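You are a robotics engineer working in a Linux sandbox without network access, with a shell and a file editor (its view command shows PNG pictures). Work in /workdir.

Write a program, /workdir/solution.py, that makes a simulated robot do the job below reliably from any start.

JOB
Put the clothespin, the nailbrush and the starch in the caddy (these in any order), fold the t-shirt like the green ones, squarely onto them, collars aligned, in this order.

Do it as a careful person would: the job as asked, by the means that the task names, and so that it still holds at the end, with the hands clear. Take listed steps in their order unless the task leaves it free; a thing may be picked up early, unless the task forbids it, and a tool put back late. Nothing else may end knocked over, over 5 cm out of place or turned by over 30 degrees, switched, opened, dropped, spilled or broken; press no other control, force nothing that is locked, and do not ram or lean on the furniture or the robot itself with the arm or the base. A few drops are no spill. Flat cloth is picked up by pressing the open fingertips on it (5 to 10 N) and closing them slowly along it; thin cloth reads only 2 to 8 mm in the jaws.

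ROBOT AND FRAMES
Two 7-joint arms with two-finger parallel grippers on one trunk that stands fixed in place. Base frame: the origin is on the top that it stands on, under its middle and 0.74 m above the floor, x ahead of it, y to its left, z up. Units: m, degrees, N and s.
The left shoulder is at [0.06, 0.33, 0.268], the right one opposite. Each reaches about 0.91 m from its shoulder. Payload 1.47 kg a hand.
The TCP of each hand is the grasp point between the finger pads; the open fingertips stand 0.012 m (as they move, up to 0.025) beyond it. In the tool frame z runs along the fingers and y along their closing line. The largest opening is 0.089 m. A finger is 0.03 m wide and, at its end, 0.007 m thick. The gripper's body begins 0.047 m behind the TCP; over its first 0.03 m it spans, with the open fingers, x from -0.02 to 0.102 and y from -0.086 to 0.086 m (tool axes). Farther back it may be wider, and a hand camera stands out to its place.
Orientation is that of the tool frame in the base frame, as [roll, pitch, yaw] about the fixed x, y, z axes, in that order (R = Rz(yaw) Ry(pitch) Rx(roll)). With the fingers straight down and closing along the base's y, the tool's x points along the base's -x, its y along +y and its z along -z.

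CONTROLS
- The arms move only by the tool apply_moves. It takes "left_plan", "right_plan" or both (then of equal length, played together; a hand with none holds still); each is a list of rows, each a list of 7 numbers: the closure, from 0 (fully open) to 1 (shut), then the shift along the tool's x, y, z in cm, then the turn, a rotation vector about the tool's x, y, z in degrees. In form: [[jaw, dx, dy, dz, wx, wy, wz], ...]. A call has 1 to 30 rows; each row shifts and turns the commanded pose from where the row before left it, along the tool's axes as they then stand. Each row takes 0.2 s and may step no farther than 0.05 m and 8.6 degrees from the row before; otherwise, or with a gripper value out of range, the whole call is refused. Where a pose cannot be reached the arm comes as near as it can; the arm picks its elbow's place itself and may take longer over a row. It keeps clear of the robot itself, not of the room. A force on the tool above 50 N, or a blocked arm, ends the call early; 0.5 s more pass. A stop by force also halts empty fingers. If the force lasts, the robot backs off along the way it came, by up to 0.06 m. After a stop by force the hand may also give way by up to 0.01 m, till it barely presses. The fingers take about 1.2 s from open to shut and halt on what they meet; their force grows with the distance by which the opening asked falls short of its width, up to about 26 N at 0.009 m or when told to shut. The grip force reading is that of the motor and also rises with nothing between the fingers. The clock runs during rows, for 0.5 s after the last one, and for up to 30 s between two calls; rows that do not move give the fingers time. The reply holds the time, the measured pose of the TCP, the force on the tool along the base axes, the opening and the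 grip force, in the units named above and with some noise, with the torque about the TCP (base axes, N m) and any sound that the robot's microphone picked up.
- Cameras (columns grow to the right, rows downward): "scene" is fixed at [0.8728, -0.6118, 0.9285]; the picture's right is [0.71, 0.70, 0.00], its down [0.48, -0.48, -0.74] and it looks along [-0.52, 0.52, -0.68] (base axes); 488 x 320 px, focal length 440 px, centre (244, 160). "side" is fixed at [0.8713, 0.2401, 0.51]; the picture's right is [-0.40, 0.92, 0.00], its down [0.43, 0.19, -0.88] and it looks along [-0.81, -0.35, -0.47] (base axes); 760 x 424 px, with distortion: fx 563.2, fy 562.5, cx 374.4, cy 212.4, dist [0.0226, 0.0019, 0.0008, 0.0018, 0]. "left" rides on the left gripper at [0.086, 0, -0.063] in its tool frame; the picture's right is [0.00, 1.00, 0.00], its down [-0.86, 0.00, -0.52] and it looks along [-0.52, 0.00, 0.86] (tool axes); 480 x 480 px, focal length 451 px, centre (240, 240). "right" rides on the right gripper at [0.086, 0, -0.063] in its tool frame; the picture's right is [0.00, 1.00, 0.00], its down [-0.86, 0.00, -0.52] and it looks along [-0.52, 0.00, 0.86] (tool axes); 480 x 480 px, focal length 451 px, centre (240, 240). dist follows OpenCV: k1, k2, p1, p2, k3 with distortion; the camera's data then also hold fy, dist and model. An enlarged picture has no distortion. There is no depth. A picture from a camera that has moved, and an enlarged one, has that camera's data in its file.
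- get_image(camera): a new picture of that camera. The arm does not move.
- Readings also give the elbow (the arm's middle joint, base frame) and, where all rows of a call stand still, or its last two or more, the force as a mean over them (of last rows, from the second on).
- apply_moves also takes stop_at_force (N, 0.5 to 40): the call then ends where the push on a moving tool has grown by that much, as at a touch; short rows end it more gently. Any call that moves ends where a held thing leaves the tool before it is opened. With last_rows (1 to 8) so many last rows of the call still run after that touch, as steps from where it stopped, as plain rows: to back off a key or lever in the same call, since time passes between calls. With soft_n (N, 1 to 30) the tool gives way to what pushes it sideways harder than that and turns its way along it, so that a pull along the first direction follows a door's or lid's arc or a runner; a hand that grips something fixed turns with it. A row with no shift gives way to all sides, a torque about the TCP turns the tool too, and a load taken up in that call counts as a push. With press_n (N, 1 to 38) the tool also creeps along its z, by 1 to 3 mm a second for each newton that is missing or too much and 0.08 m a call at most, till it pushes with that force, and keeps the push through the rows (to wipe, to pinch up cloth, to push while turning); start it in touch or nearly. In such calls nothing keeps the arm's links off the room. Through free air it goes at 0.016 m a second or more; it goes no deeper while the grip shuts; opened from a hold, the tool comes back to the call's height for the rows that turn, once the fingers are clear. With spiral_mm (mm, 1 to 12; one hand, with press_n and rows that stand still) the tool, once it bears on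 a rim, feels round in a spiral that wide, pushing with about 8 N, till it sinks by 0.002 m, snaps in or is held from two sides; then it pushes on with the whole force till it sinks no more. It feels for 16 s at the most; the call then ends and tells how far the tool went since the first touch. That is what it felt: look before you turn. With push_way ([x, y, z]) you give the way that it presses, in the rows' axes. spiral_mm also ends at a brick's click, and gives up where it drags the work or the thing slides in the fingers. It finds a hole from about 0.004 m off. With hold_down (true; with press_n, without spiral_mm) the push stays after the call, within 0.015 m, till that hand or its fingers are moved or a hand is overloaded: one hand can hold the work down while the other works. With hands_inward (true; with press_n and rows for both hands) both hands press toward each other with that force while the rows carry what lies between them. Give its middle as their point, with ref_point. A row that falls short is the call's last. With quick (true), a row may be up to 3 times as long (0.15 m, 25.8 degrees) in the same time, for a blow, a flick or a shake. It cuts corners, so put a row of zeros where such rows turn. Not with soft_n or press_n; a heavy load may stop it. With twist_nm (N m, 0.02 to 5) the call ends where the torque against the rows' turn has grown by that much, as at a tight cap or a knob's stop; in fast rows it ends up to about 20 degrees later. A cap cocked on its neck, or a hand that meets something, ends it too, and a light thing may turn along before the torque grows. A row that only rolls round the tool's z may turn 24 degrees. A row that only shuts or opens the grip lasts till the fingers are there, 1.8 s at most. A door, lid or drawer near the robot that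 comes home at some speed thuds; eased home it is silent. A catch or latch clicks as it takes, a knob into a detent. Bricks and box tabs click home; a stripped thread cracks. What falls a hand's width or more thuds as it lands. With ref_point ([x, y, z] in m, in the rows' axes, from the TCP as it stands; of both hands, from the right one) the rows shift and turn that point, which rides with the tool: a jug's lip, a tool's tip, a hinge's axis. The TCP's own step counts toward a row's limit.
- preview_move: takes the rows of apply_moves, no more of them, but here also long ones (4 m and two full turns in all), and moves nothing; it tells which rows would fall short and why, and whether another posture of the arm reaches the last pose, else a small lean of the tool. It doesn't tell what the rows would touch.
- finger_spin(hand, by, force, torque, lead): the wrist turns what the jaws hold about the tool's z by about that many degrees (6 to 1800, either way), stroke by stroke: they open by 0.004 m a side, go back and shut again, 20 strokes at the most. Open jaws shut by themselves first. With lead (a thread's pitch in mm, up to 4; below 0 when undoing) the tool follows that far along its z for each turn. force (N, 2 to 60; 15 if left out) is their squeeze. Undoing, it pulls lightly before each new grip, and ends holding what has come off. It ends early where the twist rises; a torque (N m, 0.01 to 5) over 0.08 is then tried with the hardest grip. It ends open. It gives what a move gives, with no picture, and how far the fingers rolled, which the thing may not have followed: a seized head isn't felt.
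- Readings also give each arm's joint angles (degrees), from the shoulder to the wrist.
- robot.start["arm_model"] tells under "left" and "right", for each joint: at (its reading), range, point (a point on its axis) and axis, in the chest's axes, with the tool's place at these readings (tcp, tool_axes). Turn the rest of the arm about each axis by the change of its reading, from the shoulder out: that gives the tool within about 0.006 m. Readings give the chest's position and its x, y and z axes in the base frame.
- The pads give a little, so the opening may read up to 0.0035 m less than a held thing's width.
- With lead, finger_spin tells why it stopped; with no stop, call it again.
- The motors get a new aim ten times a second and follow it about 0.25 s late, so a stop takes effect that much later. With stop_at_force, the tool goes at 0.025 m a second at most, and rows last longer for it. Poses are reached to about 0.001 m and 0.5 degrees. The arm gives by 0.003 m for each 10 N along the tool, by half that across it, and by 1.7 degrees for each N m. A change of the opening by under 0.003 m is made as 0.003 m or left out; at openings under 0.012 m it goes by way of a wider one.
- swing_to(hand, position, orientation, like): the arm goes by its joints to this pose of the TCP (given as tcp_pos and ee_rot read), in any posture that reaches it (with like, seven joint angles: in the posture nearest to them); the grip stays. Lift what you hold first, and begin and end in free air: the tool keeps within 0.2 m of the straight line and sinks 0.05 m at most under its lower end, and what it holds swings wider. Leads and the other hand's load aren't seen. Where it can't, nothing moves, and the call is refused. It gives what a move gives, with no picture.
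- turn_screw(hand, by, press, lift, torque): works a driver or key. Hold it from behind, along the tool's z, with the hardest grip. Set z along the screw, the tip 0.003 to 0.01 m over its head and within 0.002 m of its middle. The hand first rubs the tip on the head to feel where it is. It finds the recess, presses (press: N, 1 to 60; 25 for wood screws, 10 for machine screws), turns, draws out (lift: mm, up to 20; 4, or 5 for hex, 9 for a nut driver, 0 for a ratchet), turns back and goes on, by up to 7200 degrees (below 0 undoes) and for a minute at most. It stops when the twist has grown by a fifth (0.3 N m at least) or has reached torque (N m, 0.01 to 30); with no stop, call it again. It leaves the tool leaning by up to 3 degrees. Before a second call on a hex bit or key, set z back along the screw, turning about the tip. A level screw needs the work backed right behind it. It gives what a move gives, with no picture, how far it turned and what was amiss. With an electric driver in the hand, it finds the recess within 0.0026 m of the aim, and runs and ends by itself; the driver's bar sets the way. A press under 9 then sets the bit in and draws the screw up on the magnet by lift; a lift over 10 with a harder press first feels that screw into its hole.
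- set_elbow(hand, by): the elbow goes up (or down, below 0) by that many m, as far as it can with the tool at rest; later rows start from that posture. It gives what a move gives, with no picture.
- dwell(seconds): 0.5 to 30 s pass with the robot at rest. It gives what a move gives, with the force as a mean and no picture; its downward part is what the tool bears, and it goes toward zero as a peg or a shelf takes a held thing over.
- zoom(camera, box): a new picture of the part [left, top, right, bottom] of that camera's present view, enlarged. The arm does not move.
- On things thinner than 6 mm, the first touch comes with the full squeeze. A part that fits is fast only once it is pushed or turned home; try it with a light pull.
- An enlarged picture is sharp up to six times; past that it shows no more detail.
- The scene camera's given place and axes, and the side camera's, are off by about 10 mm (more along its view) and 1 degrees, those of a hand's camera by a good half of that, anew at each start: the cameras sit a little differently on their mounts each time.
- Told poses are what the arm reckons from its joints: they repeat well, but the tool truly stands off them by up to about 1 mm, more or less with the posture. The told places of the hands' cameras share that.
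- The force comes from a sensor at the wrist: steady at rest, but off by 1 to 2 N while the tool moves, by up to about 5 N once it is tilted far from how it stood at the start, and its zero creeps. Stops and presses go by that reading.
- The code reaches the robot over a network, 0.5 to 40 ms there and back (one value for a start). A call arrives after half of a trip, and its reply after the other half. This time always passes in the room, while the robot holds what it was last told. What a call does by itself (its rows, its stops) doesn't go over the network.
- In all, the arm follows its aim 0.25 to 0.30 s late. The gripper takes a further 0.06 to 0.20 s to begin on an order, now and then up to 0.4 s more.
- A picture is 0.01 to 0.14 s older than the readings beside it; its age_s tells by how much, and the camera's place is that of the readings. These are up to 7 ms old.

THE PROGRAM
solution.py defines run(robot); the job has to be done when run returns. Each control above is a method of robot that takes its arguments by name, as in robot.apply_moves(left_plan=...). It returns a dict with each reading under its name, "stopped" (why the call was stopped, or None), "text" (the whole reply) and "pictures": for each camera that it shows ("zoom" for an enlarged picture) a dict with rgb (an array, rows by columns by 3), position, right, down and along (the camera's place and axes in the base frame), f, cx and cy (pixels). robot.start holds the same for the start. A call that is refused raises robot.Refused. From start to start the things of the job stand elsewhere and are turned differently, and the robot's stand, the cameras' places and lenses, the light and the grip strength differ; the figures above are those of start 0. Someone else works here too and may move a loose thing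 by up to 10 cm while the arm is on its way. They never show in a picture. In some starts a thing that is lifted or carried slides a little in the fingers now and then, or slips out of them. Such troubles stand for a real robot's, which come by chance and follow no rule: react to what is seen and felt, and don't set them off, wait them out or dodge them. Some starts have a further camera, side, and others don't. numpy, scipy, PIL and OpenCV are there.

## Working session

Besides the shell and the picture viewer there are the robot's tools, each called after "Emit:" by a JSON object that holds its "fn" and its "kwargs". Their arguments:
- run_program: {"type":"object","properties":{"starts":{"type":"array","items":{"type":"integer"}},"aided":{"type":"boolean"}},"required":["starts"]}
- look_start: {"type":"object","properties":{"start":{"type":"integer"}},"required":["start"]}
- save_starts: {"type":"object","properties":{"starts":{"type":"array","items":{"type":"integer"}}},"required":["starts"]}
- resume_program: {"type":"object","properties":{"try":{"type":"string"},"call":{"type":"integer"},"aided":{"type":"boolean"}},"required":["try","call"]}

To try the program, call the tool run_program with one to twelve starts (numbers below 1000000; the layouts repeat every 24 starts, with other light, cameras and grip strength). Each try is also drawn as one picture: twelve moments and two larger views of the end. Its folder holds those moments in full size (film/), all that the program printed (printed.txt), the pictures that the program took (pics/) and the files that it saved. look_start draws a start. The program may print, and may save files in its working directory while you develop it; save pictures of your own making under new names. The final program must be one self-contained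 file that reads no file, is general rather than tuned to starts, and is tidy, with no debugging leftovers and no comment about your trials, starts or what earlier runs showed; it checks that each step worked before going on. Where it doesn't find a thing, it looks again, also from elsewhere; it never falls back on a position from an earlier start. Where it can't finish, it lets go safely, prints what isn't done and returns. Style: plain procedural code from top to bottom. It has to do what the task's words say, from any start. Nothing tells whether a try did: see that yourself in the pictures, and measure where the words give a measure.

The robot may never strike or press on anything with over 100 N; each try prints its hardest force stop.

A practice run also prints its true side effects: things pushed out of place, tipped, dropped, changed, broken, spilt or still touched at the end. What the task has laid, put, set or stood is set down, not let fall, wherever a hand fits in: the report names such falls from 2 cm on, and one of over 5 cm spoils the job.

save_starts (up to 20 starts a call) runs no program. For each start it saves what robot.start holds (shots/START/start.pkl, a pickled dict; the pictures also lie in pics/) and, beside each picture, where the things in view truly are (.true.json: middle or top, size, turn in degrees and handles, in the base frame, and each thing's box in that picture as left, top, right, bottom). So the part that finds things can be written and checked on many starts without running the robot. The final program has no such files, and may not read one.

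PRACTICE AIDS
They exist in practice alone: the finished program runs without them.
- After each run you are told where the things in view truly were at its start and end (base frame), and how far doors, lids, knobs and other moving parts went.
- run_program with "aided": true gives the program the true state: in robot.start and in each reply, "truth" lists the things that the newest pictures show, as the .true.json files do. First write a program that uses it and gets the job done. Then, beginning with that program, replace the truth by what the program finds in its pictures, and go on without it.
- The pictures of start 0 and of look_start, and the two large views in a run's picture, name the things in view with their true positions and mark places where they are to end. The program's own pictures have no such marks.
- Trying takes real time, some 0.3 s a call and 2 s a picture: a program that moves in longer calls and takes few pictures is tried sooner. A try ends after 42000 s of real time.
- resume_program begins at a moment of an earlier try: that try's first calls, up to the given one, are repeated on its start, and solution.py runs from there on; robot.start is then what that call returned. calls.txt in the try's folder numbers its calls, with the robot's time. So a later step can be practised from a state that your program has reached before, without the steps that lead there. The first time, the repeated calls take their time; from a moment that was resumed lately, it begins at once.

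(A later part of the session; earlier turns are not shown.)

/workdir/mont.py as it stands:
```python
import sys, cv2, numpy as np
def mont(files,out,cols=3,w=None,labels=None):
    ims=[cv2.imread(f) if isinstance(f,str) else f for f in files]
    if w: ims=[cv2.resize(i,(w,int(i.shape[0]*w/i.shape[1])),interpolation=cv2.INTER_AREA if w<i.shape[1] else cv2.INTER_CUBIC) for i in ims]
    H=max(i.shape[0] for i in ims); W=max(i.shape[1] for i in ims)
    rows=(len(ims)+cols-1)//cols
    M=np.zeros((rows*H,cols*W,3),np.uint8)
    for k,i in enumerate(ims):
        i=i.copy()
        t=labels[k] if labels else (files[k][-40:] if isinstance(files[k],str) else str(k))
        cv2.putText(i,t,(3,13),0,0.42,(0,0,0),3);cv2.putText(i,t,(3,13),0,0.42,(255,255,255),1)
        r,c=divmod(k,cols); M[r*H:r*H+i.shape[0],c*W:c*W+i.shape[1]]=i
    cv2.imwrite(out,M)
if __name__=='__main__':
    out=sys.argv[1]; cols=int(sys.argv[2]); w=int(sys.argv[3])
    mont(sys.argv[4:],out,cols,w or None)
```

View /workdir/view/a.png

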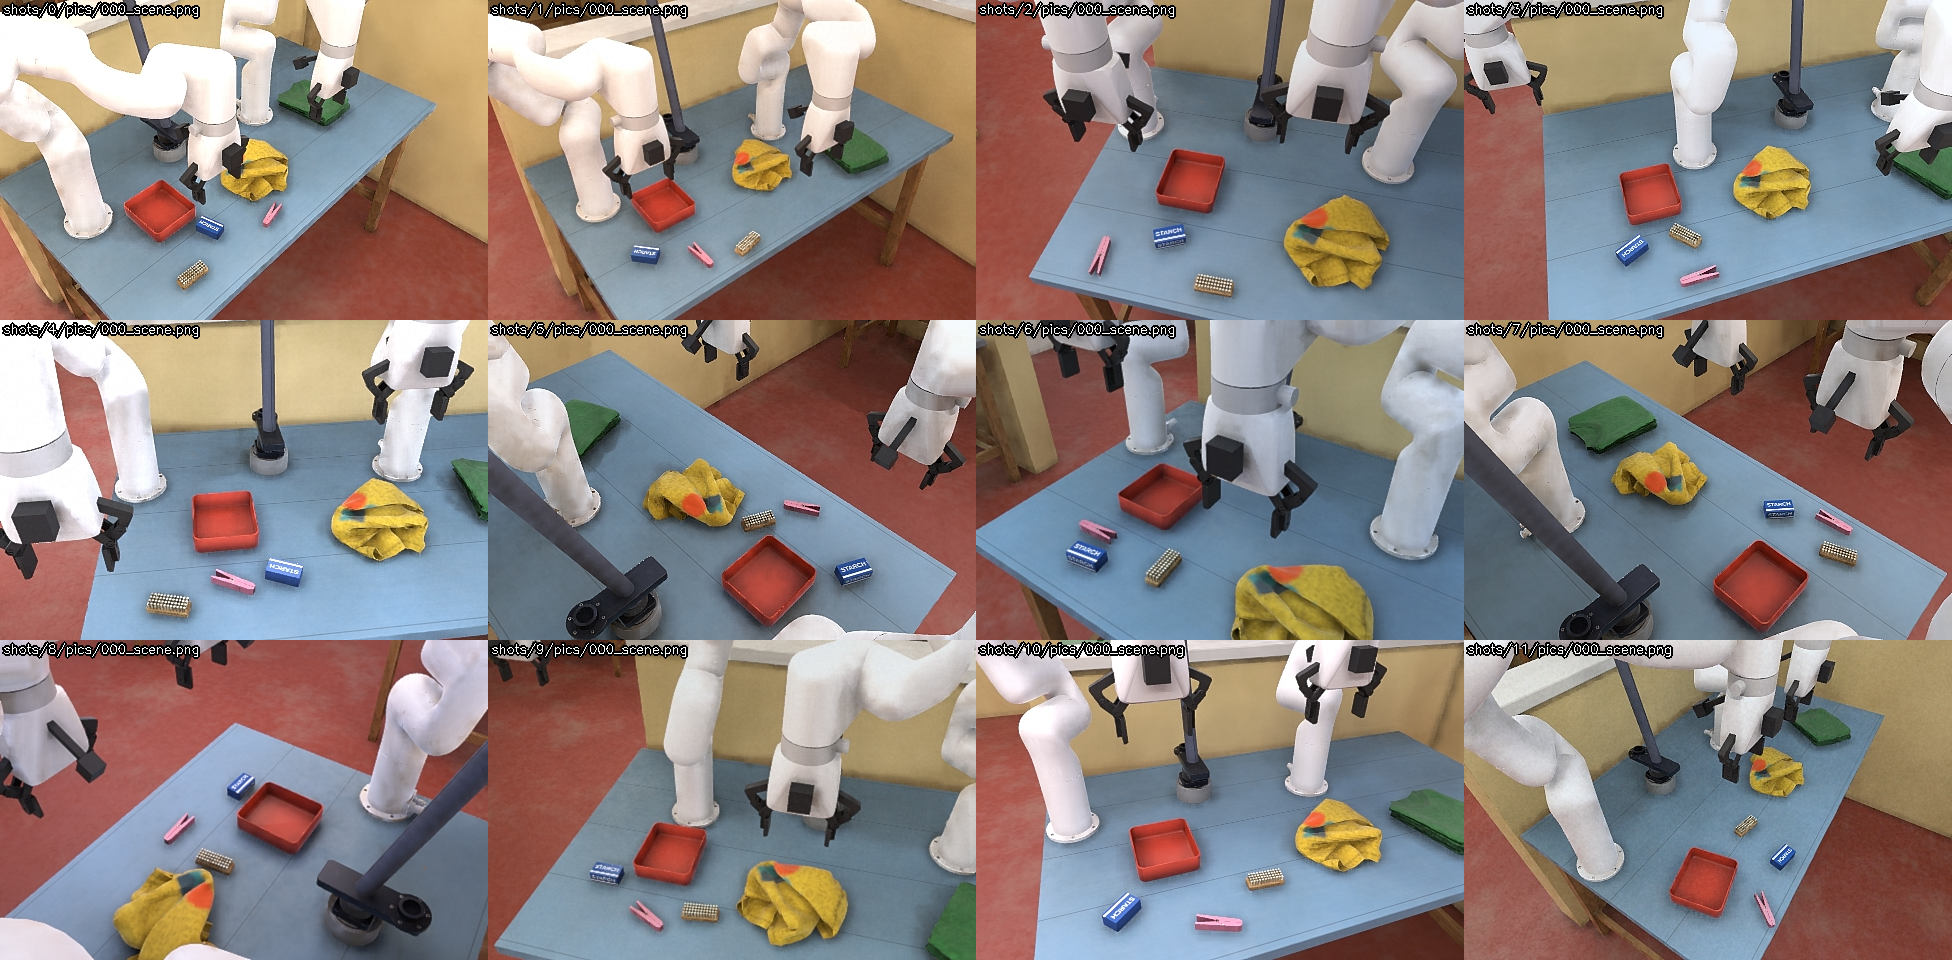

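View /workdir/view/b.png

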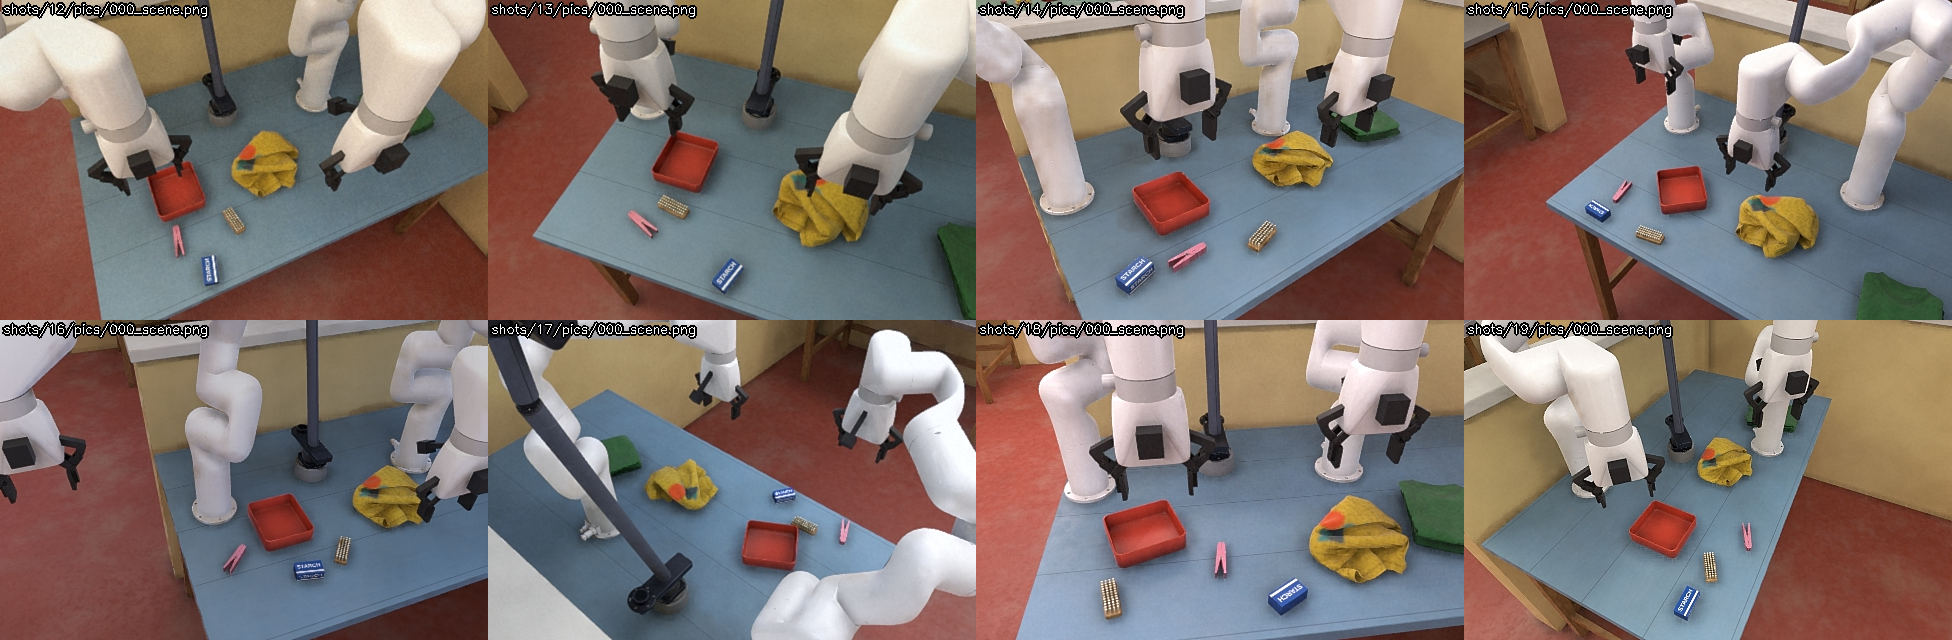

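```bash
cd /workdir; cat > tab.py <<'E'
import json,glob,pickle,numpy as np
allT={}
for s in range(24):
    T={}
    fs=glob.glob(f'shots/{s}/pics/*.true.json')
    if not fs: continue
    for f in fs:
        for t in json.load(open(f))['things']: T[t['name']]=t
    allT[s]=T
names=sorted({n for T in allT.values() for n in T}); print(names)
for n in names:
    print(n)
    for s,T in allT.items():
        if n in T:
            t={k:v for k,v in T[n].items() if k not in('name','box','foot_top_z','corners','tilt')}
            print(' ',s,' '.join(f'{k}={v}' for k,v in t.items()).replace(', ',','))
for s in allT:
    d=pickle.load(open(f'shots/{s}/start.pkl','rb'))
    print(s,d['left_tcp_pos'],d['left_ee_rot'],d['right_tcp_pos'],d['right_ee_rot'],d['chest position'],d['chest axes'][0],d['arm_model']['left']['point'][0],d['arm_model']['right']['point'][0],{c:(p['rgb'].shape[:2],p['f']) for c,p in d['pictures'].items() if c!='right'})
E
python3 tab.py | cut -c1-260
```

```text
['caddy', 'clothespin', 'folded green t-shirt', 'line caddy', 'nailbrush', 'starch', 'yellow t-shirt']
caddy
  0 centre=[0.185,-0.185,0.021] size=[0.135,0.15,0.042] yaw=90.0
  1 centre=[0.185,-0.185,0.021] size=[0.135,0.15,0.042] yaw=90.0
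  2 centre=[0.235,-0.135,0.021] size=[0.135,0.15,0.042] yaw=90.0
  3 centre=[0.185,-0.485,0.021] size=[0.135,0.15,0.042] yaw=90.0
  4 centre=[0.235,-0.135,0.021] size=[0.135,0.15,0.042] yaw=90.0
  5 centre=[0.235,-0.135,0.021] size=[0.135,0.15,0.042] yaw=90.0
  6 centre=[0.235,-0.135,0.021] size=[0.135,0.15,0.042] yaw=90.0
  7 centre=[0.235,-0.135,0.021] size=[0.135,0.15,0.042] yaw=90.0
  8 centre=[0.235,-0.135,0.021] size=[0.135,0.15,0.042] yaw=90.0
  9 centre=[0.235,-0.335,0.021] size=[0.135,0.15,0.042] yaw=90.0
  10 centre=[0.235,-0.135,0.021] size=[0.135,0.15,0.042] yaw=90.0
  11 centre=[0.337,-0.231,0.021] size=[0.135,0.15,0.042] yaw=13.0
  12 centre=[0.235,-0.235,0.021] size=[0.135,0.15,0.042] yaw=90.0
  13 centre=[0.235,-0.135,0.021] size=[0.135,0.15,0.042] yaw=90.0
  14 centre=[0.235,-0.135,0.021] size=[0.135,0.15,0.042] yaw=90.0
  15 centre=[0.348,-0.127,0.021] size=[0.135,0.15,0.042] yaw=-47.0
  16 centre=[0.185,-0.185,0.021] size=[0.135,0.15,0.042] yaw=90.0
  17 centre=[0.294,-0.116,0.021] size=[0.135,0.15,0.042] yaw=-150.0
  18 centre=[0.268,-0.185,0.021] size=[0.135,0.15,0.042] yaw=-162.0
  19 centre=[0.332,-0.141,0.021] size=[0.135,0.15,0.042] yaw=135.0
clothespin
  0 centre=[0.404,0.022,0.008] size=[0.085,0.022,0.016] yaw=105.0
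  1 centre=[0.399,-0.199,0.008] size=[0.085,0.022,0.016] yaw=-176.0
  2 centre=[0.465,-0.269,0.008] size=[0.085,0.022,0.016] yaw=5.0
  3 centre=[0.44,-0.429,0.008] size=[0.085,0.022,0.016] yaw=93.0
  4 centre=[0.4,-0.13,0.008] size=[0.085,0.022,0.016] yaw=-121.0
  5 centre=[0.44,-0.058,0.008] size=[0.085,0.022,0.016] yaw=-59.0
  6 centre=[0.387,-0.182,0.008] size=[0.085,0.022,0.016] yaw=94.0
  7 centre=[0.487,-0.154,0.008] size=[0.085,0.022,0.016] yaw=93.0
  8 centre=[0.405,0.009,0.008] size=[0.085,0.022,0.016] yaw=-89.0
  9 centre=[0.41,-0.327,0.008] size=[0.085,0.022,0.016] yaw=-116.0
  10 centre=[0.463,-0.081,0.008] size=[0.085,0.022,0.016] yaw=-114.0
  11 centre=[0.498,-0.208,0.008] size=[0.085,0.022,0.016] yaw=140.0
  12 centre=[0.377,-0.276,0.008] size=[0.085,0.022,0.016] yaw=-8.0
  13 centre=[0.432,-0.167,0.008] size=[0.085,0.022,0.016] yaw=69.0
  14 centre=[0.392,-0.18,0.008] size=[0.085,0.022,0.016] yaw=-85.0
  15 centre=[0.441,-0.28,0.008] size=[0.085,0.022,0.016] yaw=-170.0
  16 centre=[0.255,-0.332,0.008] size=[0.085,0.022,0.016] yaw=-47.0
  17 centre=[0.479,-0.255,0.008] size=[0.085,0.022,0.016] yaw=22.0
  18 centre=[0.357,-0.03,0.008] size=[0.085,0.022,0.016] yaw=-8.0
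  19 centre=[0.428,0.079,0.008] size=[0.085,0.022,0.016] yaw=162.0
folded green t-shirt
  3 centre=[0.295,0.28,0.01] size=[0.189,0.229,0.021] yaw=110.0
  18 centre=[0.293,0.5,0.01] size=[0.189,0.229,0.021] yaw=69.0
line caddy
  0 top=[0.185,-0.185,0.004] size=[0.129,0.144] yaw=90.0
  1 top=[0.185,-0.185,0.004] size=[0.129,0.144] yaw=90.0
  2 top=[0.235,-0.135,0.004] size=[0.129,0.144] yaw=90.0
  3 top=[0.185,-0.485,0.004] size=[0.129,0.144] yaw=90.0
  4 top=[0.235,-0.135,0.004] size=[0.129,0.144] yaw=90.0
  5 top=[0.235,-0.135,0.004] size=[0.129,0.144] yaw=90.0
  6 top=[0.235,-0.135,0.004] size=[0.129,0.144] yaw=90.0
  7 top=[0.235,-0.135,0.004] size=[0.129,0.144] yaw=90.0
  8 top=[0.235,-0.135,0.004] size=[0.129,0.144] yaw=90.0
  9 top=[0.235,-0.335,0.004] size=[0.129,0.144] yaw=90.0
  10 top=[0.235,-0.135,0.004] size=[0.129,0.144] yaw=90.0
  11 top=[0.337,-0.231,0.004] size=[0.129,0.144] yaw=13.0
  12 top=[0.235,-0.235,0.004] size=[0.129,0.144] yaw=90.0
  13 top=[0.235,-0.135,0.004] size=[0.129,0.144] yaw=90.0
  14 top=[0.235,-0.135,0.004] size=[0.129,0.144] yaw=90.0
  15 top=[0.348,-0.127,0.004] size=[0.129,0.144] yaw=-47.0
  16 top=[0.185,-0.185,0.004] size=[0.129,0.144] yaw=90.0
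  17 top=[0.294,-0.116,0.004] size=[0.129,0.144] yaw=-150.0
  18 top=[0.268,-0.185,0.004] size=[0.129,0.144] yaw=-162.0
  19 top=[0.332,-0.141,0.004] size=[0.129,0.144] yaw=135.0
nailbrush
  0 centre=[0.392,-0.254,0.012] size=[0.078,0.03,0.024] yaw=-92.0
  1 centre=[0.442,-0.08,0.012] size=[0.078,0.03,0.024] yaw=102.0
  2 centre=[0.478,-0.022,0.012] size=[0.078,0.03,0.024] yaw=92.0
  3 centre=[0.33,-0.431,0.012] size=[0.078,0.03,0.024] yaw=-137.0
  4 centre=[0.44,-0.25,0.012] size=[0.078,0.03,0.024] yaw=-106.0
  5 centre=[0.336,-0.015,0.012] size=[0.078,0.03,0.024] yaw=-26.0
  6 centre=[0.391,-0.005,0.012] size=[0.078,0.03,0.024] yaw=-176.0
  7 centre=[0.415,-0.208,0.012] size=[0.078,0.03,0.024] yaw=-69.0
  8 centre=[0.285,0.038,0.012] size=[0.078,0.03,0.024] yaw=10.0
  9 centre=[0.375,-0.222,0.012] size=[0.078,0.03,0.024] yaw=-82.0
  10 centre=[0.389,0.045,0.012] size=[0.078,0.03,0.024] yaw=85.0
  11 centre=[0.335,-0.007,0.012] size=[0.078,0.03,0.024] yaw=-102.0
  12 centre=[0.384,-0.117,0.012] size=[0.078,0.03,0.024] yaw=10.0
  13 centre=[0.368,-0.114,0.012] size=[0.078,0.03,0.024] yaw=81.0
  14 centre=[0.436,-0.021,0.012] size=[0.078,0.03,0.024] yaw=-72.0
  15 centre=[0.528,-0.105,0.012] size=[0.078,0.03,0.024] yaw=100.0
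  16 centre=[0.321,-0.07,0.012] size=[0.078,0.03,0.024] yaw=-39.0
  17 centre=[0.424,-0.15,0.012] size=[0.078,0.03,0.024] yaw=96.0
  18 centre=[0.429,-0.244,0.012] size=[0.078,0.03,0.024] yaw=13.0
  19 centre=[0.485,-0.053,0.012] size=[0.078,0.03,0.024] yaw=167.0
starch
  0 centre=[0.319,-0.129,0.013] size=[0.066,0.036,0.026] yaw=-165.0
  1 centre=[0.312,-0.312,0.013] size=[0.066,0.036,0.026] yaw=-137.0
  2 centre=[0.392,-0.141,0.013] size=[0.066,0.036,0.026] yaw=116.0
  3 centre=[0.333,-0.558,0.013] size=[0.066,0.036,0.026] yaw=-63.0
  4 centre=[0.39,-0.031,0.013] size=[0.066,0.036,0.026] yaw=-115.0
  5 centre=[0.377,-0.245,0.013] size=[0.066,0.036,0.026] yaw=-27.0
  6 centre=[0.449,-0.141,0.013] size=[0.066,0.036,0.026] yaw=99.0
  7 centre=[0.428,-0.038,0.013] size=[0.066,0.036,0.026] yaw=-42.0
  8 centre=[0.365,-0.175,0.013] size=[0.066,0.036,0.026] yaw=-92.0
  9 centre=[0.324,-0.458,0.013] size=[0.066,0.036,0.026] yaw=91.0
  10 centre=[0.383,-0.246,0.013] size=[0.066,0.036,0.026] yaw=-49.0
  11 centre=[0.472,-0.049,0.013] size=[0.066,0.036,0.026] yaw=-101.0
  12 centre=[0.486,-0.223,0.013] size=[0.066,0.036,0.026] yaw=167.0
  13 centre=[0.485,0.067,0.013] size=[0.066,0.036,0.026] yaw=160.0
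  14 centre=[0.379,-0.288,0.013] size=[0.066,0.036,0.026] yaw=110.0
  15 centre=[0.54,-0.283,0.013] size=[0.066,0.036,0.026] yaw=-93.0
  16 centre=[0.351,-0.18,0.013] size=[0.066,0.036,0.026] yaw=78.0
  17 centre=[0.485,-0.034,0.013] size=[0.066,0.036,0.026] yaw=-36.0
  18 centre=[0.467,0.08,0.013] size=[0.066,0.036,0.026] yaw=-60.0
  19 centre=[0.559,-0.137,0.013] size=[0.066,0.036,0.026] yaw=135.0
yellow t-shirt
  0 centre=[0.254,0.124,0.024] top_z=0.068 own_corners=[[0.257,0.093,0.001],[0.272,0.113,0.001],[0.239,0.176,0.001],[0.332,0.096,0.007]] lies_open=0.23 neck=[0.194,0.133,0.01]
  1 centre=[0.202,0.162,0.024] top_z=0.068 own_corners=[[0.219,0.136,0.001],[0.223,0.161,0.001],[0.164,0.201,0.001],[0.283,0.174,0.007]] lies_open=0.23 neck=[0.145,0.142,0.01]
  2 centre=[0.313,0.217,0.024] top_z=0.068 own_corners=[[0.332,0.193,0.001],[0.334,0.218,0.001],[0.273,0.254,0.001],[0.394,0.235,0.007]] lies_open=0.24 neck=[0.258,0.194,0.01]
  3 centre=[0.23,-0.16,0.024] top_z=0.068 own_corners=[[0.245,-0.187,0.001],[0.251,-0.163,0.001],[0.195,-0.119,0.001],[0.313,-0.155,0.007]] lies_open=0.23 neck=[0.172,-0.176,0.01]
  4 centre=[0.259,0.208,0.024] top_z=0.068 own_corners=[[0.276,0.183,0.001],[0.279,0.208,0.001],[0.22,0.246,0.001],[0.34,0.221,0.007]] lies_open=0.24 neck=[0.202,0.186,0.01]
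  5 centre=[0.275,0.15,0.024] top_z=0.068 own_corners=[[0.285,0.121,0.001],[0.295,0.144,0.001],[0.248,0.197,0.001],[0.357,0.14,0.007]] lies_open=0.24 neck=[0.214,0.145,0.01]
  6 centre=[0.341,0.253,0.024] top_z=0.068 own_corners=[[0.353,0.224,0.001],[0.361,0.248,0.001],[0.31,0.298,0.001],[0.424,0.25,0.007]] lies_open=0.23 neck=[0.281,0.243,0.01]
  7 centre=[0.306,0.255,0.024] top_z=0.068 own_corners=[[0.311,0.225,0.001],[0.325,0.246,0.001],[0.287,0.306,0.001],[0.386,0.233,0.007]] lies_open=0.23 neck=[0.246,0.26,0.01]
  8 centre=[0.264,0.195,0.024] top_z=0.068 own_corners=[[0.277,0.168,0.001],[0.284,0.192,0.001],[0.231,0.238,0.001],[0.346,0.196,0.007]] lies_open=0.23 neck=[0.205,0.182,0.01]
  9 centre=[0.299,-0.031,0.024] top_z=0.068 own_corners=[[0.294,-0.061,0.001],[0.314,-0.045,0.001],[0.297,0.024,0.001],[0.367,-0.077,0.007]] lies_open=0.23 neck=[0.243,-0.007,0.01]
  10 centre=[0.303,0.274,0.024] top_z=0.068 own_corners=[[0.318,0.247,0.001],[0.324,0.271,0.001],[0.268,0.315,0.001],[0.386,0.279,0.007]] lies_open=0.23 neck=[0.245,0.258,0.01]
  11 centre=[0.292,0.266,0.024] top_z=0.068 own_corners=[[0.298,0.236,0.001],[0.311,0.258,0.001],[0.271,0.316,0.001],[0.372,0.246,0.007]] lies_open=0.24 neck=[0.232,0.269,0.01]
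  12 centre=[0.241,0.055,0.024] top_z=0.068 own_corners=[[0.253,0.026,0.001],[0.261,0.05,0.001],[0.21,0.099,0.001],[0.324,0.052,0.007]] lies_open=0.23 neck=[0.181,0.045,0.01]
  13 centre=[0.247,0.237,0.024] top_z=0.068 own_corners=[[0.244,0.207,0.001],[0.263,0.224,0.001],[0.242,0.291,0.001],[0.318,0.195,0.007]] lies_open=0.23 neck=[0.19,0.257,0.01]
  14 centre=[0.261,0.244,0.024] top_z=0.068 own_corners=[[0.256,0.214,0.001],[0.276,0.23,0.001],[0.258,0.299,0.001],[0.329,0.199,0.007]] lies_open=0.23 neck=[0.205,0.267,0.01]
  15 centre=[0.301,0.176,0.024] top_z=0.068 own_corners=[[0.31,0.147,0.001],[0.321,0.17,0.001],[0.275,0.224,0.001],[0.383,0.165,0.007]] lies_open=0.23 neck=[0.241,0.173,0.01]
  16 centre=[0.19,0.16,0.024] top_z=0.068 own_corners=[[0.199,0.131,0.001],[0.21,0.154,0.001],[0.164,0.208,0.001],[0.272,0.148,0.007]] lies_open=0.24 neck=[0.13,0.157,0.01]
  17 centre=[0.306,0.257,0.024] top_z=0.068 own_corners=[[0.307,0.226,0.001],[0.323,0.245,0.001],[0.293,0.31,0.001],[0.381,0.224,0.007]] lies_open=0.24 neck=[0.246,0.269,0.01]
  18 centre=[0.332,0.271,0.024] top_z=0.068 own_corners=[[0.349,0.246,0.001],[0.352,0.271,0.001],[0.292,0.308,0.001],[0.413,0.286,0.007]] lies_open=0.23 neck=[0.275,0.248,0.01]
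  19 centre=[0.098,0.135,0.024] top_z=0.068 own_corners=[[0.119,0.112,0.001],[0.118,0.138,0.001],[0.053,0.166,0.001],[0.176,0.161,0.007]] lies_open=0.24 neck=[0.045,0.104,0.01]
0 [0.4307, 0.1698, 0.3045] [180.0, 0.0, -179.9] [0.4212, -0.1915, 0.2972] [180.0, 0.0, -179.9] [0.0, 0.0001, 0.2682] [1.0, 0.0004, 0.0] [0.06, 0.33, 0.0] [0.06, -0.33, 0.0] {'scene': ((320, 488), 439.6), 'left': ((480, 480), 451.4), 'side': ((424, 760), 563.2)
1 [0.5497, 0.0359, 0.2993] [-180.0, 0.1, -179.9] [0.3882, -0.309, 0.3082] [180.0, 0.0, -179.9] [0.0001, 0.0, 0.2679] [1.0, 0.0004, 0.0] [0.06, 0.33, 0.0] [0.06, -0.33, 0.0] {'scene': ((320, 488), 439.6), 'left': ((480, 480), 451.4), 'side': ((424, 760), 563.2)
2 [0.3751, 0.1129, 0.3589] [-180.0, 0.0, 180.0] [0.4118, -0.2108, 0.3252] [180.0, 0.2, -179.8] [0.0001, -0.0, 0.2682] [1.0, 0.0004, 0.0] [0.06, 0.33, 0.0] [0.06, -0.33, 0.0] {'scene': ((320, 488), 416.2), 'left': ((480, 480), 451.4), 'side': ((424, 760), 563.2
3 [0.4623, -0.0199, 0.2671] [179.9, 0.0, -179.9] [0.0677, -0.7301, 0.2844] [179.9, 0.1, 179.8] [-0.0, -0.0001, 0.2679] [1.0, 0.0, 0.0] [0.06, 0.33, 0.0] [0.06, -0.33, 0.0] {'scene': ((320, 488), 399.8), 'left': ((480, 480), 451.4), 'side': ((424, 760), 563.2)}
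4 [0.3544, 0.1651, 0.3229] [179.9, 0.0, -180.0] [0.5613, -0.338, 0.2619] [180.0, 0.1, 179.9] [0.0001, 0.0001, 0.268] [1.0, 0.0, 0.0] [0.06, 0.33, 0.0] [0.06, -0.33, 0.0] {'scene': ((320, 488), 436.7), 'left': ((480, 480), 451.4), 'side': ((424, 760), 503.1)}
5 [0.4258, 0.1815, 0.2958] [180.0, 0.0, 180.0] [0.4538, -0.2329, 0.2587] [-179.9, 0.0, -180.0] [-0.0001, 0.0001, 0.268] [1.0, 0.0004, 0.0] [0.06, 0.33, 0.0] [0.06, -0.33, 0.0] {'scene': ((320, 488), 425.0), 'left': ((480, 480), 451.4), 'side': ((424, 760), 526
6 [0.426, 0.1794, 0.2562] [180.0, 0.0, 179.9] [0.3692, -0.1308, 0.3433] [180.0, 0.0, -179.9] [-0.0002, 0.0, 0.2679] [1.0, 0.0004, 0.0] [0.06, 0.33, 0.0] [0.06, -0.33, 0.0] {'scene': ((320, 488), 439.6), 'left': ((480, 480), 451.4), 'side': ((424, 760), 507.3)}
7 [0.3747, 0.1136, 0.3274] [-179.9, 0.1, 180.0] [0.3522, -0.1714, 0.3517] [180.0, 0.0, 180.0] [-0.0001, 0.0001, 0.2679] [1.0, 0.0, 0.0] [0.06, 0.33, 0.0] [0.06, -0.33, 0.0] {'scene': ((320, 488), 424.8), 'left': ((480, 480), 451.4), 'side': ((424, 760), 563.2)
8 [0.4071, 0.2205, 0.2967] [180.0, 0.1, -180.0] [0.3824, -0.0852, 0.3539] [-180.0, 0.0, 180.0] [0.0001, 0.0, 0.2679] [1.0, 0.0004, 0.0] [0.06, 0.33, 0.0] [0.06, -0.33, 0.0] {'scene': ((320, 488), 439.6), 'left': ((480, 480), 451.4), 'side': ((424, 760), 530.2)
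9 [0.3884, -0.047, 0.2973] [180.0, 0.0, 180.0] [0.0685, -0.7304, 0.3446] [-180.0, 0.0, 180.0] [0.0001, 0.0001, 0.2681] [1.0, 0.0004, 0.0] [0.06, 0.33, 0.0] [0.06, -0.33, 0.0] {'scene': ((320, 488), 439.6), 'left': ((480, 480), 451.4), 'side': ((424, 760), 563.
10 [0.3497, 0.176, 0.3435] [180.0, -0.1, 180.0] [0.3628, -0.1472, 0.3567] [180.0, 0.0, -179.9] [0.0001, 0.0, 0.2678] [1.0, 0.0004, 0.0] [0.06, 0.33, 0.0] [0.06, -0.33, 0.0] {'scene': ((320, 488), 378.8), 'left': ((480, 480), 451.4), 'side': ((424, 760), 563.2)
11 [0.3645, 0.1434, 0.3403] [-180.0, 0.0, -179.9] [0.3665, -0.1383, 0.3611] [180.0, 0.0, -180.0] [-0.0001, 0.0001, 0.268] [1.0, 0.0004, 0.0] [0.06, 0.33, 0.0] [0.06, -0.33, 0.0] {'scene': ((320, 488), 312.6), 'left': ((480, 480), 451.4), 'side': ((424, 760), 5
12 [0.5256, 0.0749, 0.3439] [-180.0, -0.1, 180.0] [0.3806, -0.2636, 0.3355] [180.0, 0.0, 179.9] [0.0, -0.0002, 0.268] [1.0, 0.0004, 0.0] [0.06, 0.33, 0.0] [0.06, -0.33, 0.0] {'scene': ((320, 488), 313.5), 'left': ((480, 480), 451.4), 'side': ((424, 760), 471.8
13 [0.406, 0.2222, 0.3175] [180.0, 0.0, -180.0] [0.3744, -0.1164, 0.3335] [179.9, 0.1, -180.0] [-0.0001, 0.0001, 0.2681] [1.0, 0.0004, 0.0] [0.06, 0.33, 0.0] [0.06, -0.33, 0.0] {'scene': ((320, 488), 351.7), 'left': ((480, 480), 451.4), 'side': ((424, 760), 51
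14 [0.4913, 0.1111, 0.2554] [-180.0, 0.1, -179.9] [0.4204, -0.1927, 0.3027] [-179.9, 0.0, 180.0] [0.0001, -0.0001, 0.2681] [1.0, 0.0004, 0.0] [0.06, 0.33, 0.0] [0.06, -0.33, 0.0] {'scene': ((320, 488), 364.0), 'left': ((480, 480), 451.4), 'side': ((424, 760), 
15 [0.442, 0.1365, 0.2929] [180.0, 0.0, 180.0] [0.3376, -0.1982, 0.3596] [180.0, 0.0, -180.0] [0.0, -0.0, 0.2679] [1.0, 0.0, 0.0] [0.06, 0.33, 0.0] [0.06, -0.33, 0.0] {'scene': ((320, 488), 439.6), 'left': ((480, 480), 451.4), 'side': ((424, 760), 478.1)}
16 [0.462, 0.0303, 0.2552] [180.0, 0.0, 180.0] [0.2681, -0.6726, 0.3536] [-180.0, 0.1, -180.0] [-0.0001, -0.0002, 0.2679] [1.0, 0.0, 0.0] [0.06, 0.33, 0.0] [0.06, -0.33, 0.0] {'scene': ((320, 488), 401.4), 'left': ((480, 480), 451.4), 'side': ((424, 760), 563.
17 [0.3715, 0.1243, 0.3512] [-179.9, 0.0, -179.8] [0.441, -0.2488, 0.3641] [180.0, 0.0, -179.9] [0.0001, -0.0002, 0.268] [1.0, 0.0004, 0.0] [0.06, 0.33, 0.0] [0.06, -0.33, 0.0] {'scene': ((320, 488), 439.6), 'left': ((480, 480), 451.4), 'side': ((424, 760), 56
18 [0.4214, 0.1917, 0.2801] [-180.0, 0.0, 180.0] [0.4426, -0.1342, 0.266] [180.0, -0.1, 179.9] [-0.0, 0.0, 0.2681] [1.0, 0.0, 0.0] [0.06, 0.33, 0.0] [0.06, -0.33, 0.0] {'scene': ((320, 488), 407.2), 'left': ((480, 480), 451.4), 'side': ((424, 760), 550.7)}
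19 [0.3637, 0.1452, 0.3548] [180.0, 0.0, -180.0] [0.4116, -0.2116, 0.2691] [-180.0, 0.0, 180.0] [-0.0001, -0.0001, 0.2681] [1.0, 0.0, 0.0] [0.06, 0.33, 0.0] [0.06, -0.33, 0.0] {'scene': ((320, 488), 296.9), 'left': ((480, 480), 451.4), 'side': ((424, 760), 563
```

```bash
cd /workdir; cat > lib0.py <<'E'
import time, pickle
import numpy as np, cv2
from scipy.spatial.transform import Rotation as Rot

HANDS=("left","right")
S={}
def note(r):
    S['r']=r
    return r
def pose(h):
    r=S['r']
    return np.array(r[h+'_tcp_pos'],float), Rot.from_euler('xyz',r[h+'_ee_rot'],degrees=True)
DOWN=Rot.from_euler('xyz',[180,0,180],degrees=True)
def ori(yaw=0,tilt=0,roll=0):
    # tilt>0: fingers point forward (+x at yaw 0)
    return Rot.from_euler('z',yaw,degrees=True)*Rot.from_euler('y',-tilt,degrees=True)*Rot.from_euler('x',roll,degrees=True)*DOWN
def rows_for(h,poses,jaws):
    p,R=pose(h); rows=[]
    for (q,Q),j in zip(poses,jaws):
        d=R.inv().apply(np.array(q)-p)*100; w=(R.inv()*Q).as_rotvec(degrees=True)
        rows.append([float(j),*map(float,d),*map(float,w)]); p,R=np.array(q),Q
    return rows
def line(p,R,q,Q,n):
    w=(R.inv()*Q).as_rotvec()
    return [(p+(q-p)*k/n,R*Rot.from_rotvec(w*k/n)) for k in range(1,n+1)]
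def go(robot,step=0.045,turn=8.0,**kw):
    tg={h:kw.pop(h) for h in HANDS if h in kw}
    n=1
    for h,(q,Q,j) in tg.items():
        p,R=pose(h)
        n=max(n,int(np.ceil(np.linalg.norm(np.array(q)-p)/step)),int(np.ceil((R.inv()*Q).magnitude()*57.3/turn)))
    paths={h:line(*pose(h),np.array(q,float),Q,n) for h,(q,Q,j) in tg.items()}
    for a in range(0,n,30):
        plans={h+'_plan':rows_for(h,paths[h][a:a+30],[tg[h][2]]*30) for h in tg}
        t=time.time()
        r=note(robot.apply_moves(**plans,**kw))
        print('go n',n,'t',r['time_s'],'real',round(time.time()-t,1),{h:(r[h+'_tcp_pos'],r[h+'_ee_rot'],r[h+'_ft_force'],r[h+'_opening']) for h in tg},r['stopped'],flush=True)
        if r['stopped']: break
    return r
def shot(robot,cam,name):
    t=time.time()
    r=robot.get_image(camera=cam)
    pickle.dump({k:v for k,v in r.items()},open(name+'.pkl','wb'))
    print('shot',name,round(time.time()-t,1),r.get('truth'),flush=True)
    return r['pictures'][cam]
E
cat lib0.py > solution.py; cat >> solution.py <<'E'
def run(robot):
    note(robot.start)
    r=go(robot,left=([0.25,0.55,0.35],ori(0,-31),0),right=([0.25,-0.15,0.35],ori(0,-31),0))
    print(r['text']); print(r.keys(), r['pictures'].keys())
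    shot(robot,'left','a'); shot(robot,'right','b')
    go(robot,left=([0.25,0.15,0.30],ori(0,-31),0),right=([0.25,-0.35,0.45],ori(0,-31),0))
    shot(robot,'left','c'); shot(robot,'right','d')
    t=time.time(); r=robot.dwell(seconds=5); print('dwell',time.time()-t)
E
```

```text
(no output)
```

Emit:
{"fn": "run_program", "kwargs": {"starts": [0], "aided": true}}

```text
start 0: the program ran to its end; ended at 11 s after 7 calls; force stops 0; side effects: none; picture: runs/002_start0/film.png
truly, at the start (base frame, m): clothespin middle [0.404, 0.022, 0.008], turned 105.0 degrees; line caddy top [0.185, -0.185, 0.004], turned 90.0 degrees; nailbrush middle [0.392, -0.254, 0.012], turned -92.0 degrees; starch middle [0.319, -0.129, 0.013], turned -165.0 degrees; yellow t-shirt middle [0.254, 0.124, 0.024], its own corners (two of the hem, then the upper outer ends) [[0.257, 0.093, 0.001], [0.272, 0.113, 0.001], [0.239, 0.176, 0.001], [0.332, 0.096, 0.007]], the middle of its top edge [0.194, 0.133, 0.01], 23% lying open; caddy middle [0.185, -0.185, 0.021], turned 90.0 degrees
truly, at the end (base frame, m): clothespin middle [0.404, 0.022, 0.008], turned 105.0 degrees; line caddy top [0.185, -0.185, 0.004], turned 90.0 degrees; nailbrush middle [0.392, -0.254, 0.012], turned -92.0 degrees; starch middle [0.319, -0.129, 0.013], turned -165.0 degrees; yellow t-shirt middle [0.254, 0.124, 0.024], its own corners (two of the hem, then the upper outer ends) [[0.257, 0.093, 0.001], [0.272, 0.113, 0.001], [0.239, 0.176, 0.001], [0.332, 0.096, 0.007]], the middle of its top edge [0.194, 0.133, 0.01], 23% lying open; caddy middle [0.185, -0.185, 0.021], turned 90.0 degrees
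caddy', 'centre': [0.185, -0.185, 0.021], 'size': [0.135, 0.15, 0.042], 'yaw': 90.0, 'tilt': 0, 'foot_top_z': [0.0, 0.042]}, {'name': 'folded green t-shirt', 'centre': [0.165, 0.518, 0.01], 'size': [0.189, 0.229, 0.021], 'yaw': 92.0, 'tilt': 0, 'foot_top_z': [-0.002, 0.022]}]
go n 9 t 5.0 real 7.2 {'left': ([0.2497, 0.15, 0.2991], [179.6, -31.1, -179.9], [-0.8, -0.3, 0.1], 0.0887), 'right': ([0.2505, -0.3511, 0.4487], [179.4, -31.0, -179.6], [-0.6, 0.1, -0.7], 0.0887)} None
shot c 0.8 [{'name': 'clothespin', 'centre': [0.404, 0.022, 0.008], 'size': [0.085, 0.022, 0.016], 'yaw': 105.0, 'tilt': 0, 'foot_top_z': [0.0, 0.016]}, {'name': 'line caddy', 'top': [0.185, -0.185, 0.004], 'size': [0.129, 0.144], 'yaw': 90.0}, {'name': 'nailbrush', 'centre': [0.392, -0.254, 0.012], 'size': [0.078, 0.03, 0.024], 'yaw': -92.0, 'tilt': 0, 'foot_top_z': [0.0, 0.024]}, {'name': 'starch', 'centre': [0.319, -0.129, 0.013], 'size': [0.066, 0.036, 0.026], 'yaw': -165.0, 'tilt': 0, 'foot_top_z': [0.0, 0.026]}, {'name': 'yellow t-shirt', 'centre': [0.254, 0.124, 0.024], 'corners': [[0.171, 0.206, 0.002], [0.228, 0.004, 0.027], [0.33, 0.019, 0.012], [0.292, 0.223, 0.011]], 'top_z': 0.068, 'own_corners': [[0.257, 0.093, 0.001], [0.272, 0.113, 0.001], [0.239, 0.176, 0.001], [0.332, 0.096, 0.007]], 'lies_open': 0.23, 'neck': [0.194, 0.133, 0.01]}, {'name': 'caddy', 'centre': [0.185, -0.185, 0.021], 'size': [0.135, 0.15, 0.042], 'yaw': 90.0, 'tilt': 0, 'foot_top_z': [0.0, 0.042]}]
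shot d 1.5 [{'name': 'clothespin', 'centre': [0.404, 0.022, 0.008], 'size': [0.085, 0.022, 0.016], 'yaw': 105.0, 'tilt': 0, 'foot_top_z': [0.0, 0.016]}, {'name': 'line caddy', 'top': [0.185, -0.185, 0.004], 'size': [0.129, 0.144], 'yaw': 90.0}, {'name': 'nailbrush', 'centre': [0.392, -0.254, 0.012], 'size': [0.078, 0.03, 0.024], 'yaw': -92.0, 'tilt': 0, 'foot_top_z': [0.0, 0.024]}, {'name': 'starch', 'centre': [0.319, -0.129, 0.013], 'size': [0.066, 0.036, 0.026], 'yaw': -165.0, 'tilt': 0, 'foot_top_z': [0.0, 0.026]}, {'name': 'yellow t-shirt', 'centre': [0.254, 0.124, 0.024], 'corners': [[0.171, 0.206, 0.002], [0.228, 0.004, 0.027], [0.33, 0.019, 0.012], [0.292, 0.223, 0.011]], 'top_z': 0.068, 'own_corners': [[0.257, 0.093, 0.001], [0.272, 0.113, 0.001], [0.239, 0.176, 0.001], [0.332, 0.096, 0.007]], 'lies_open': 0.23, 'neck': [0.194, 0.133, 0.01]}, {'name': 'caddy', 'centre': [0.185, -0.185, 0.021], 'size': [0.135, 0.15, 0.042], 'yaw': 90.0, 'tilt': 0, 'foot_top_z': [0.0, 0.042]}]
dwell 21.500442504882812
```

```bash
cd /workdir; ls -R runs/002_start0 | head -60; cut -c1-250 runs/002_start0/printed.txt; cat runs/002_start0/calls.txt | cut -c1-200; python3 mont.py view/a.png 4 0 $(ls runs/002_start0/pics/*left.png runs/002_start0/pics/*right.png)
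```

```text
runs/002_start0:
a.pkl
b.pkl
c.pkl
calls.txt
d.pkl
film
film.png
pics
printed.txt
solution.py

runs/002_start0/film:
00_0s.png
01_0s.png
02_5s.png
03_5s.png
04_5s.png
05_5s.png
06_11s.png
07_11s.png
08_11s.png
09_11s.png
10_11s.png
11_11s.png

runs/002_start0/pics:
000_left.json
000_left.png
000_right.json
000_right.png
000_scene.json
000_scene.png
000_side.json
000_side.png
002_left.json
002_left.png
003_right.json
003_right.png
005_left.json
005_left.png
007_right.json
007_right.png
go n 10 t 2.6 real 10.8 {'left': ([0.2498, 0.5495, 0.3502], [-179.8, -30.7, 179.9], [-0.4, 0.3, 0.5], 0.0887), 'right': ([0.2496, -0.1491, 0.3499], [-179.7, -30.8, 179.7], [-0.5, 0.0, -0.8], 0.0887)} None
time_s: 2.6
left_tcp_pos: [0.2498, 0.5495, 0.3502]
left_ee_rot: [-179.8, -30.7, 179.9]
left_ft_force: [-0.4, 0.3, 0.5]
left_wrist_torque: [-0.03, -0.1, 0.04]
left_opening: 0.0887
left_gripper_force: 0.1
left_joint angles: [72.3, -68.0, -52.4, 106.1, -41.8, 145.2, -156.9]
left_elbow: [0.021, 0.59, 0.408]
right_tcp_pos: [0.2496, -0.1491, 0.3499]
right_ee_rot: [-179.7, -30.8, 179.7]
right_ft_force: [-0.5, 0.0, -0.8]
right_wrist_torque: [-0.01, 0.01, -0.02]
right_opening: 0.0887
right_gripper_force: 0.0
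right_joint angles: [84.3, -30.6, -41.9, 118.4, 3.3, 106.1, -129.1]
right_elbow: [0.0838, -0.448, 0.54]
left joints allow a turn about the tool's z of: [30.0, -360.0]
right joints allow a turn about the tool's z of: [330.0, -130.0]
chest position: [0.0, 0.0001, 0.2682]
chest axes: [[1.0, 0.0, 0.0], [0.0, 1.0, 0.0], [0.0, 0.0, 1.0]]
dict_keys(['stopped', 'text', 'time_s', 'left_tcp_pos', 'left_ee_rot', 'left_ft_force', 'left_wrist_torque', 'left_opening', 'left_gripper_force', 'left_joint angles', 'left_elbow', 'right_tcp_pos', 'right_ee_rot', 'right_ft_force', 'right_wrist_torq
shot a 1.5 [{'name': 'clothespin', 'centre': [0.404, 0.022, 0.008], 'size': [0.085, 0.022, 0.016], 'yaw': 105.0, 'tilt': 0, 'foot_top_z': [0.0, 0.016]}, {'name': 'line caddy', 'top': [0.185, -0.185, 0.004], 'size': [0.129, 0.144], 'yaw': 90.0}, {'nam
shot b 0.9 [{'name': 'clothespin', 'centre': [0.404, 0.022, 0.008], 'size': [0.085, 0.022, 0.016], 'yaw': 105.0, 'tilt': 0, 'foot_top_z': [0.0, 0.016]}, {'name': 'line caddy', 'top': [0.185, -0.185, 0.004], 'size': [0.129, 0.144], 'yaw': 90.0}, {'nam
go n 9 t 5.0 real 7.2 {'left': ([0.2497, 0.15, 0.2991], [179.6, -31.1, -179.9], [-0.8, -0.3, 0.1], 0.0887), 'right': ([0.2505, -0.3511, 0.4487], [179.4, -31.0, -179.6], [-0.6, 0.1, -0.7], 0.0887)} None
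shot c 0.8 [{'name': 'clothespin', 'centre': [0.404, 0.022, 0.008], 'size': [0.085, 0.022, 0.016], 'yaw': 105.0, 'tilt': 0, 'foot_top_z': [0.0, 0.016]}, {'name': 'line caddy', 'top': [0.185, -0.185, 0.004], 'size': [0.129, 0.144], 'yaw': 90.0}, {'nam
shot d 1.5 [{'name': 'clothespin', 'centre': [0.404, 0.022, 0.008], 'size': [0.085, 0.022, 0.016], 'yaw': 105.0, 'tilt': 0, 'foot_top_z': [0.0, 0.016]}, {'name': 'line caddy', 'top': [0.185, -0.185, 0.004], 'size': [0.129, 0.144], 'yaw': 90.0}, {'nam
dwell 21.500442504882812
1 2.6 s apply_moves
2 2.6 s get_image
3 2.6 s get_image
4 5.0 s apply_moves
5 5.0 s get_image
6 5.0 s get_image
7 10.6 s dwell
```

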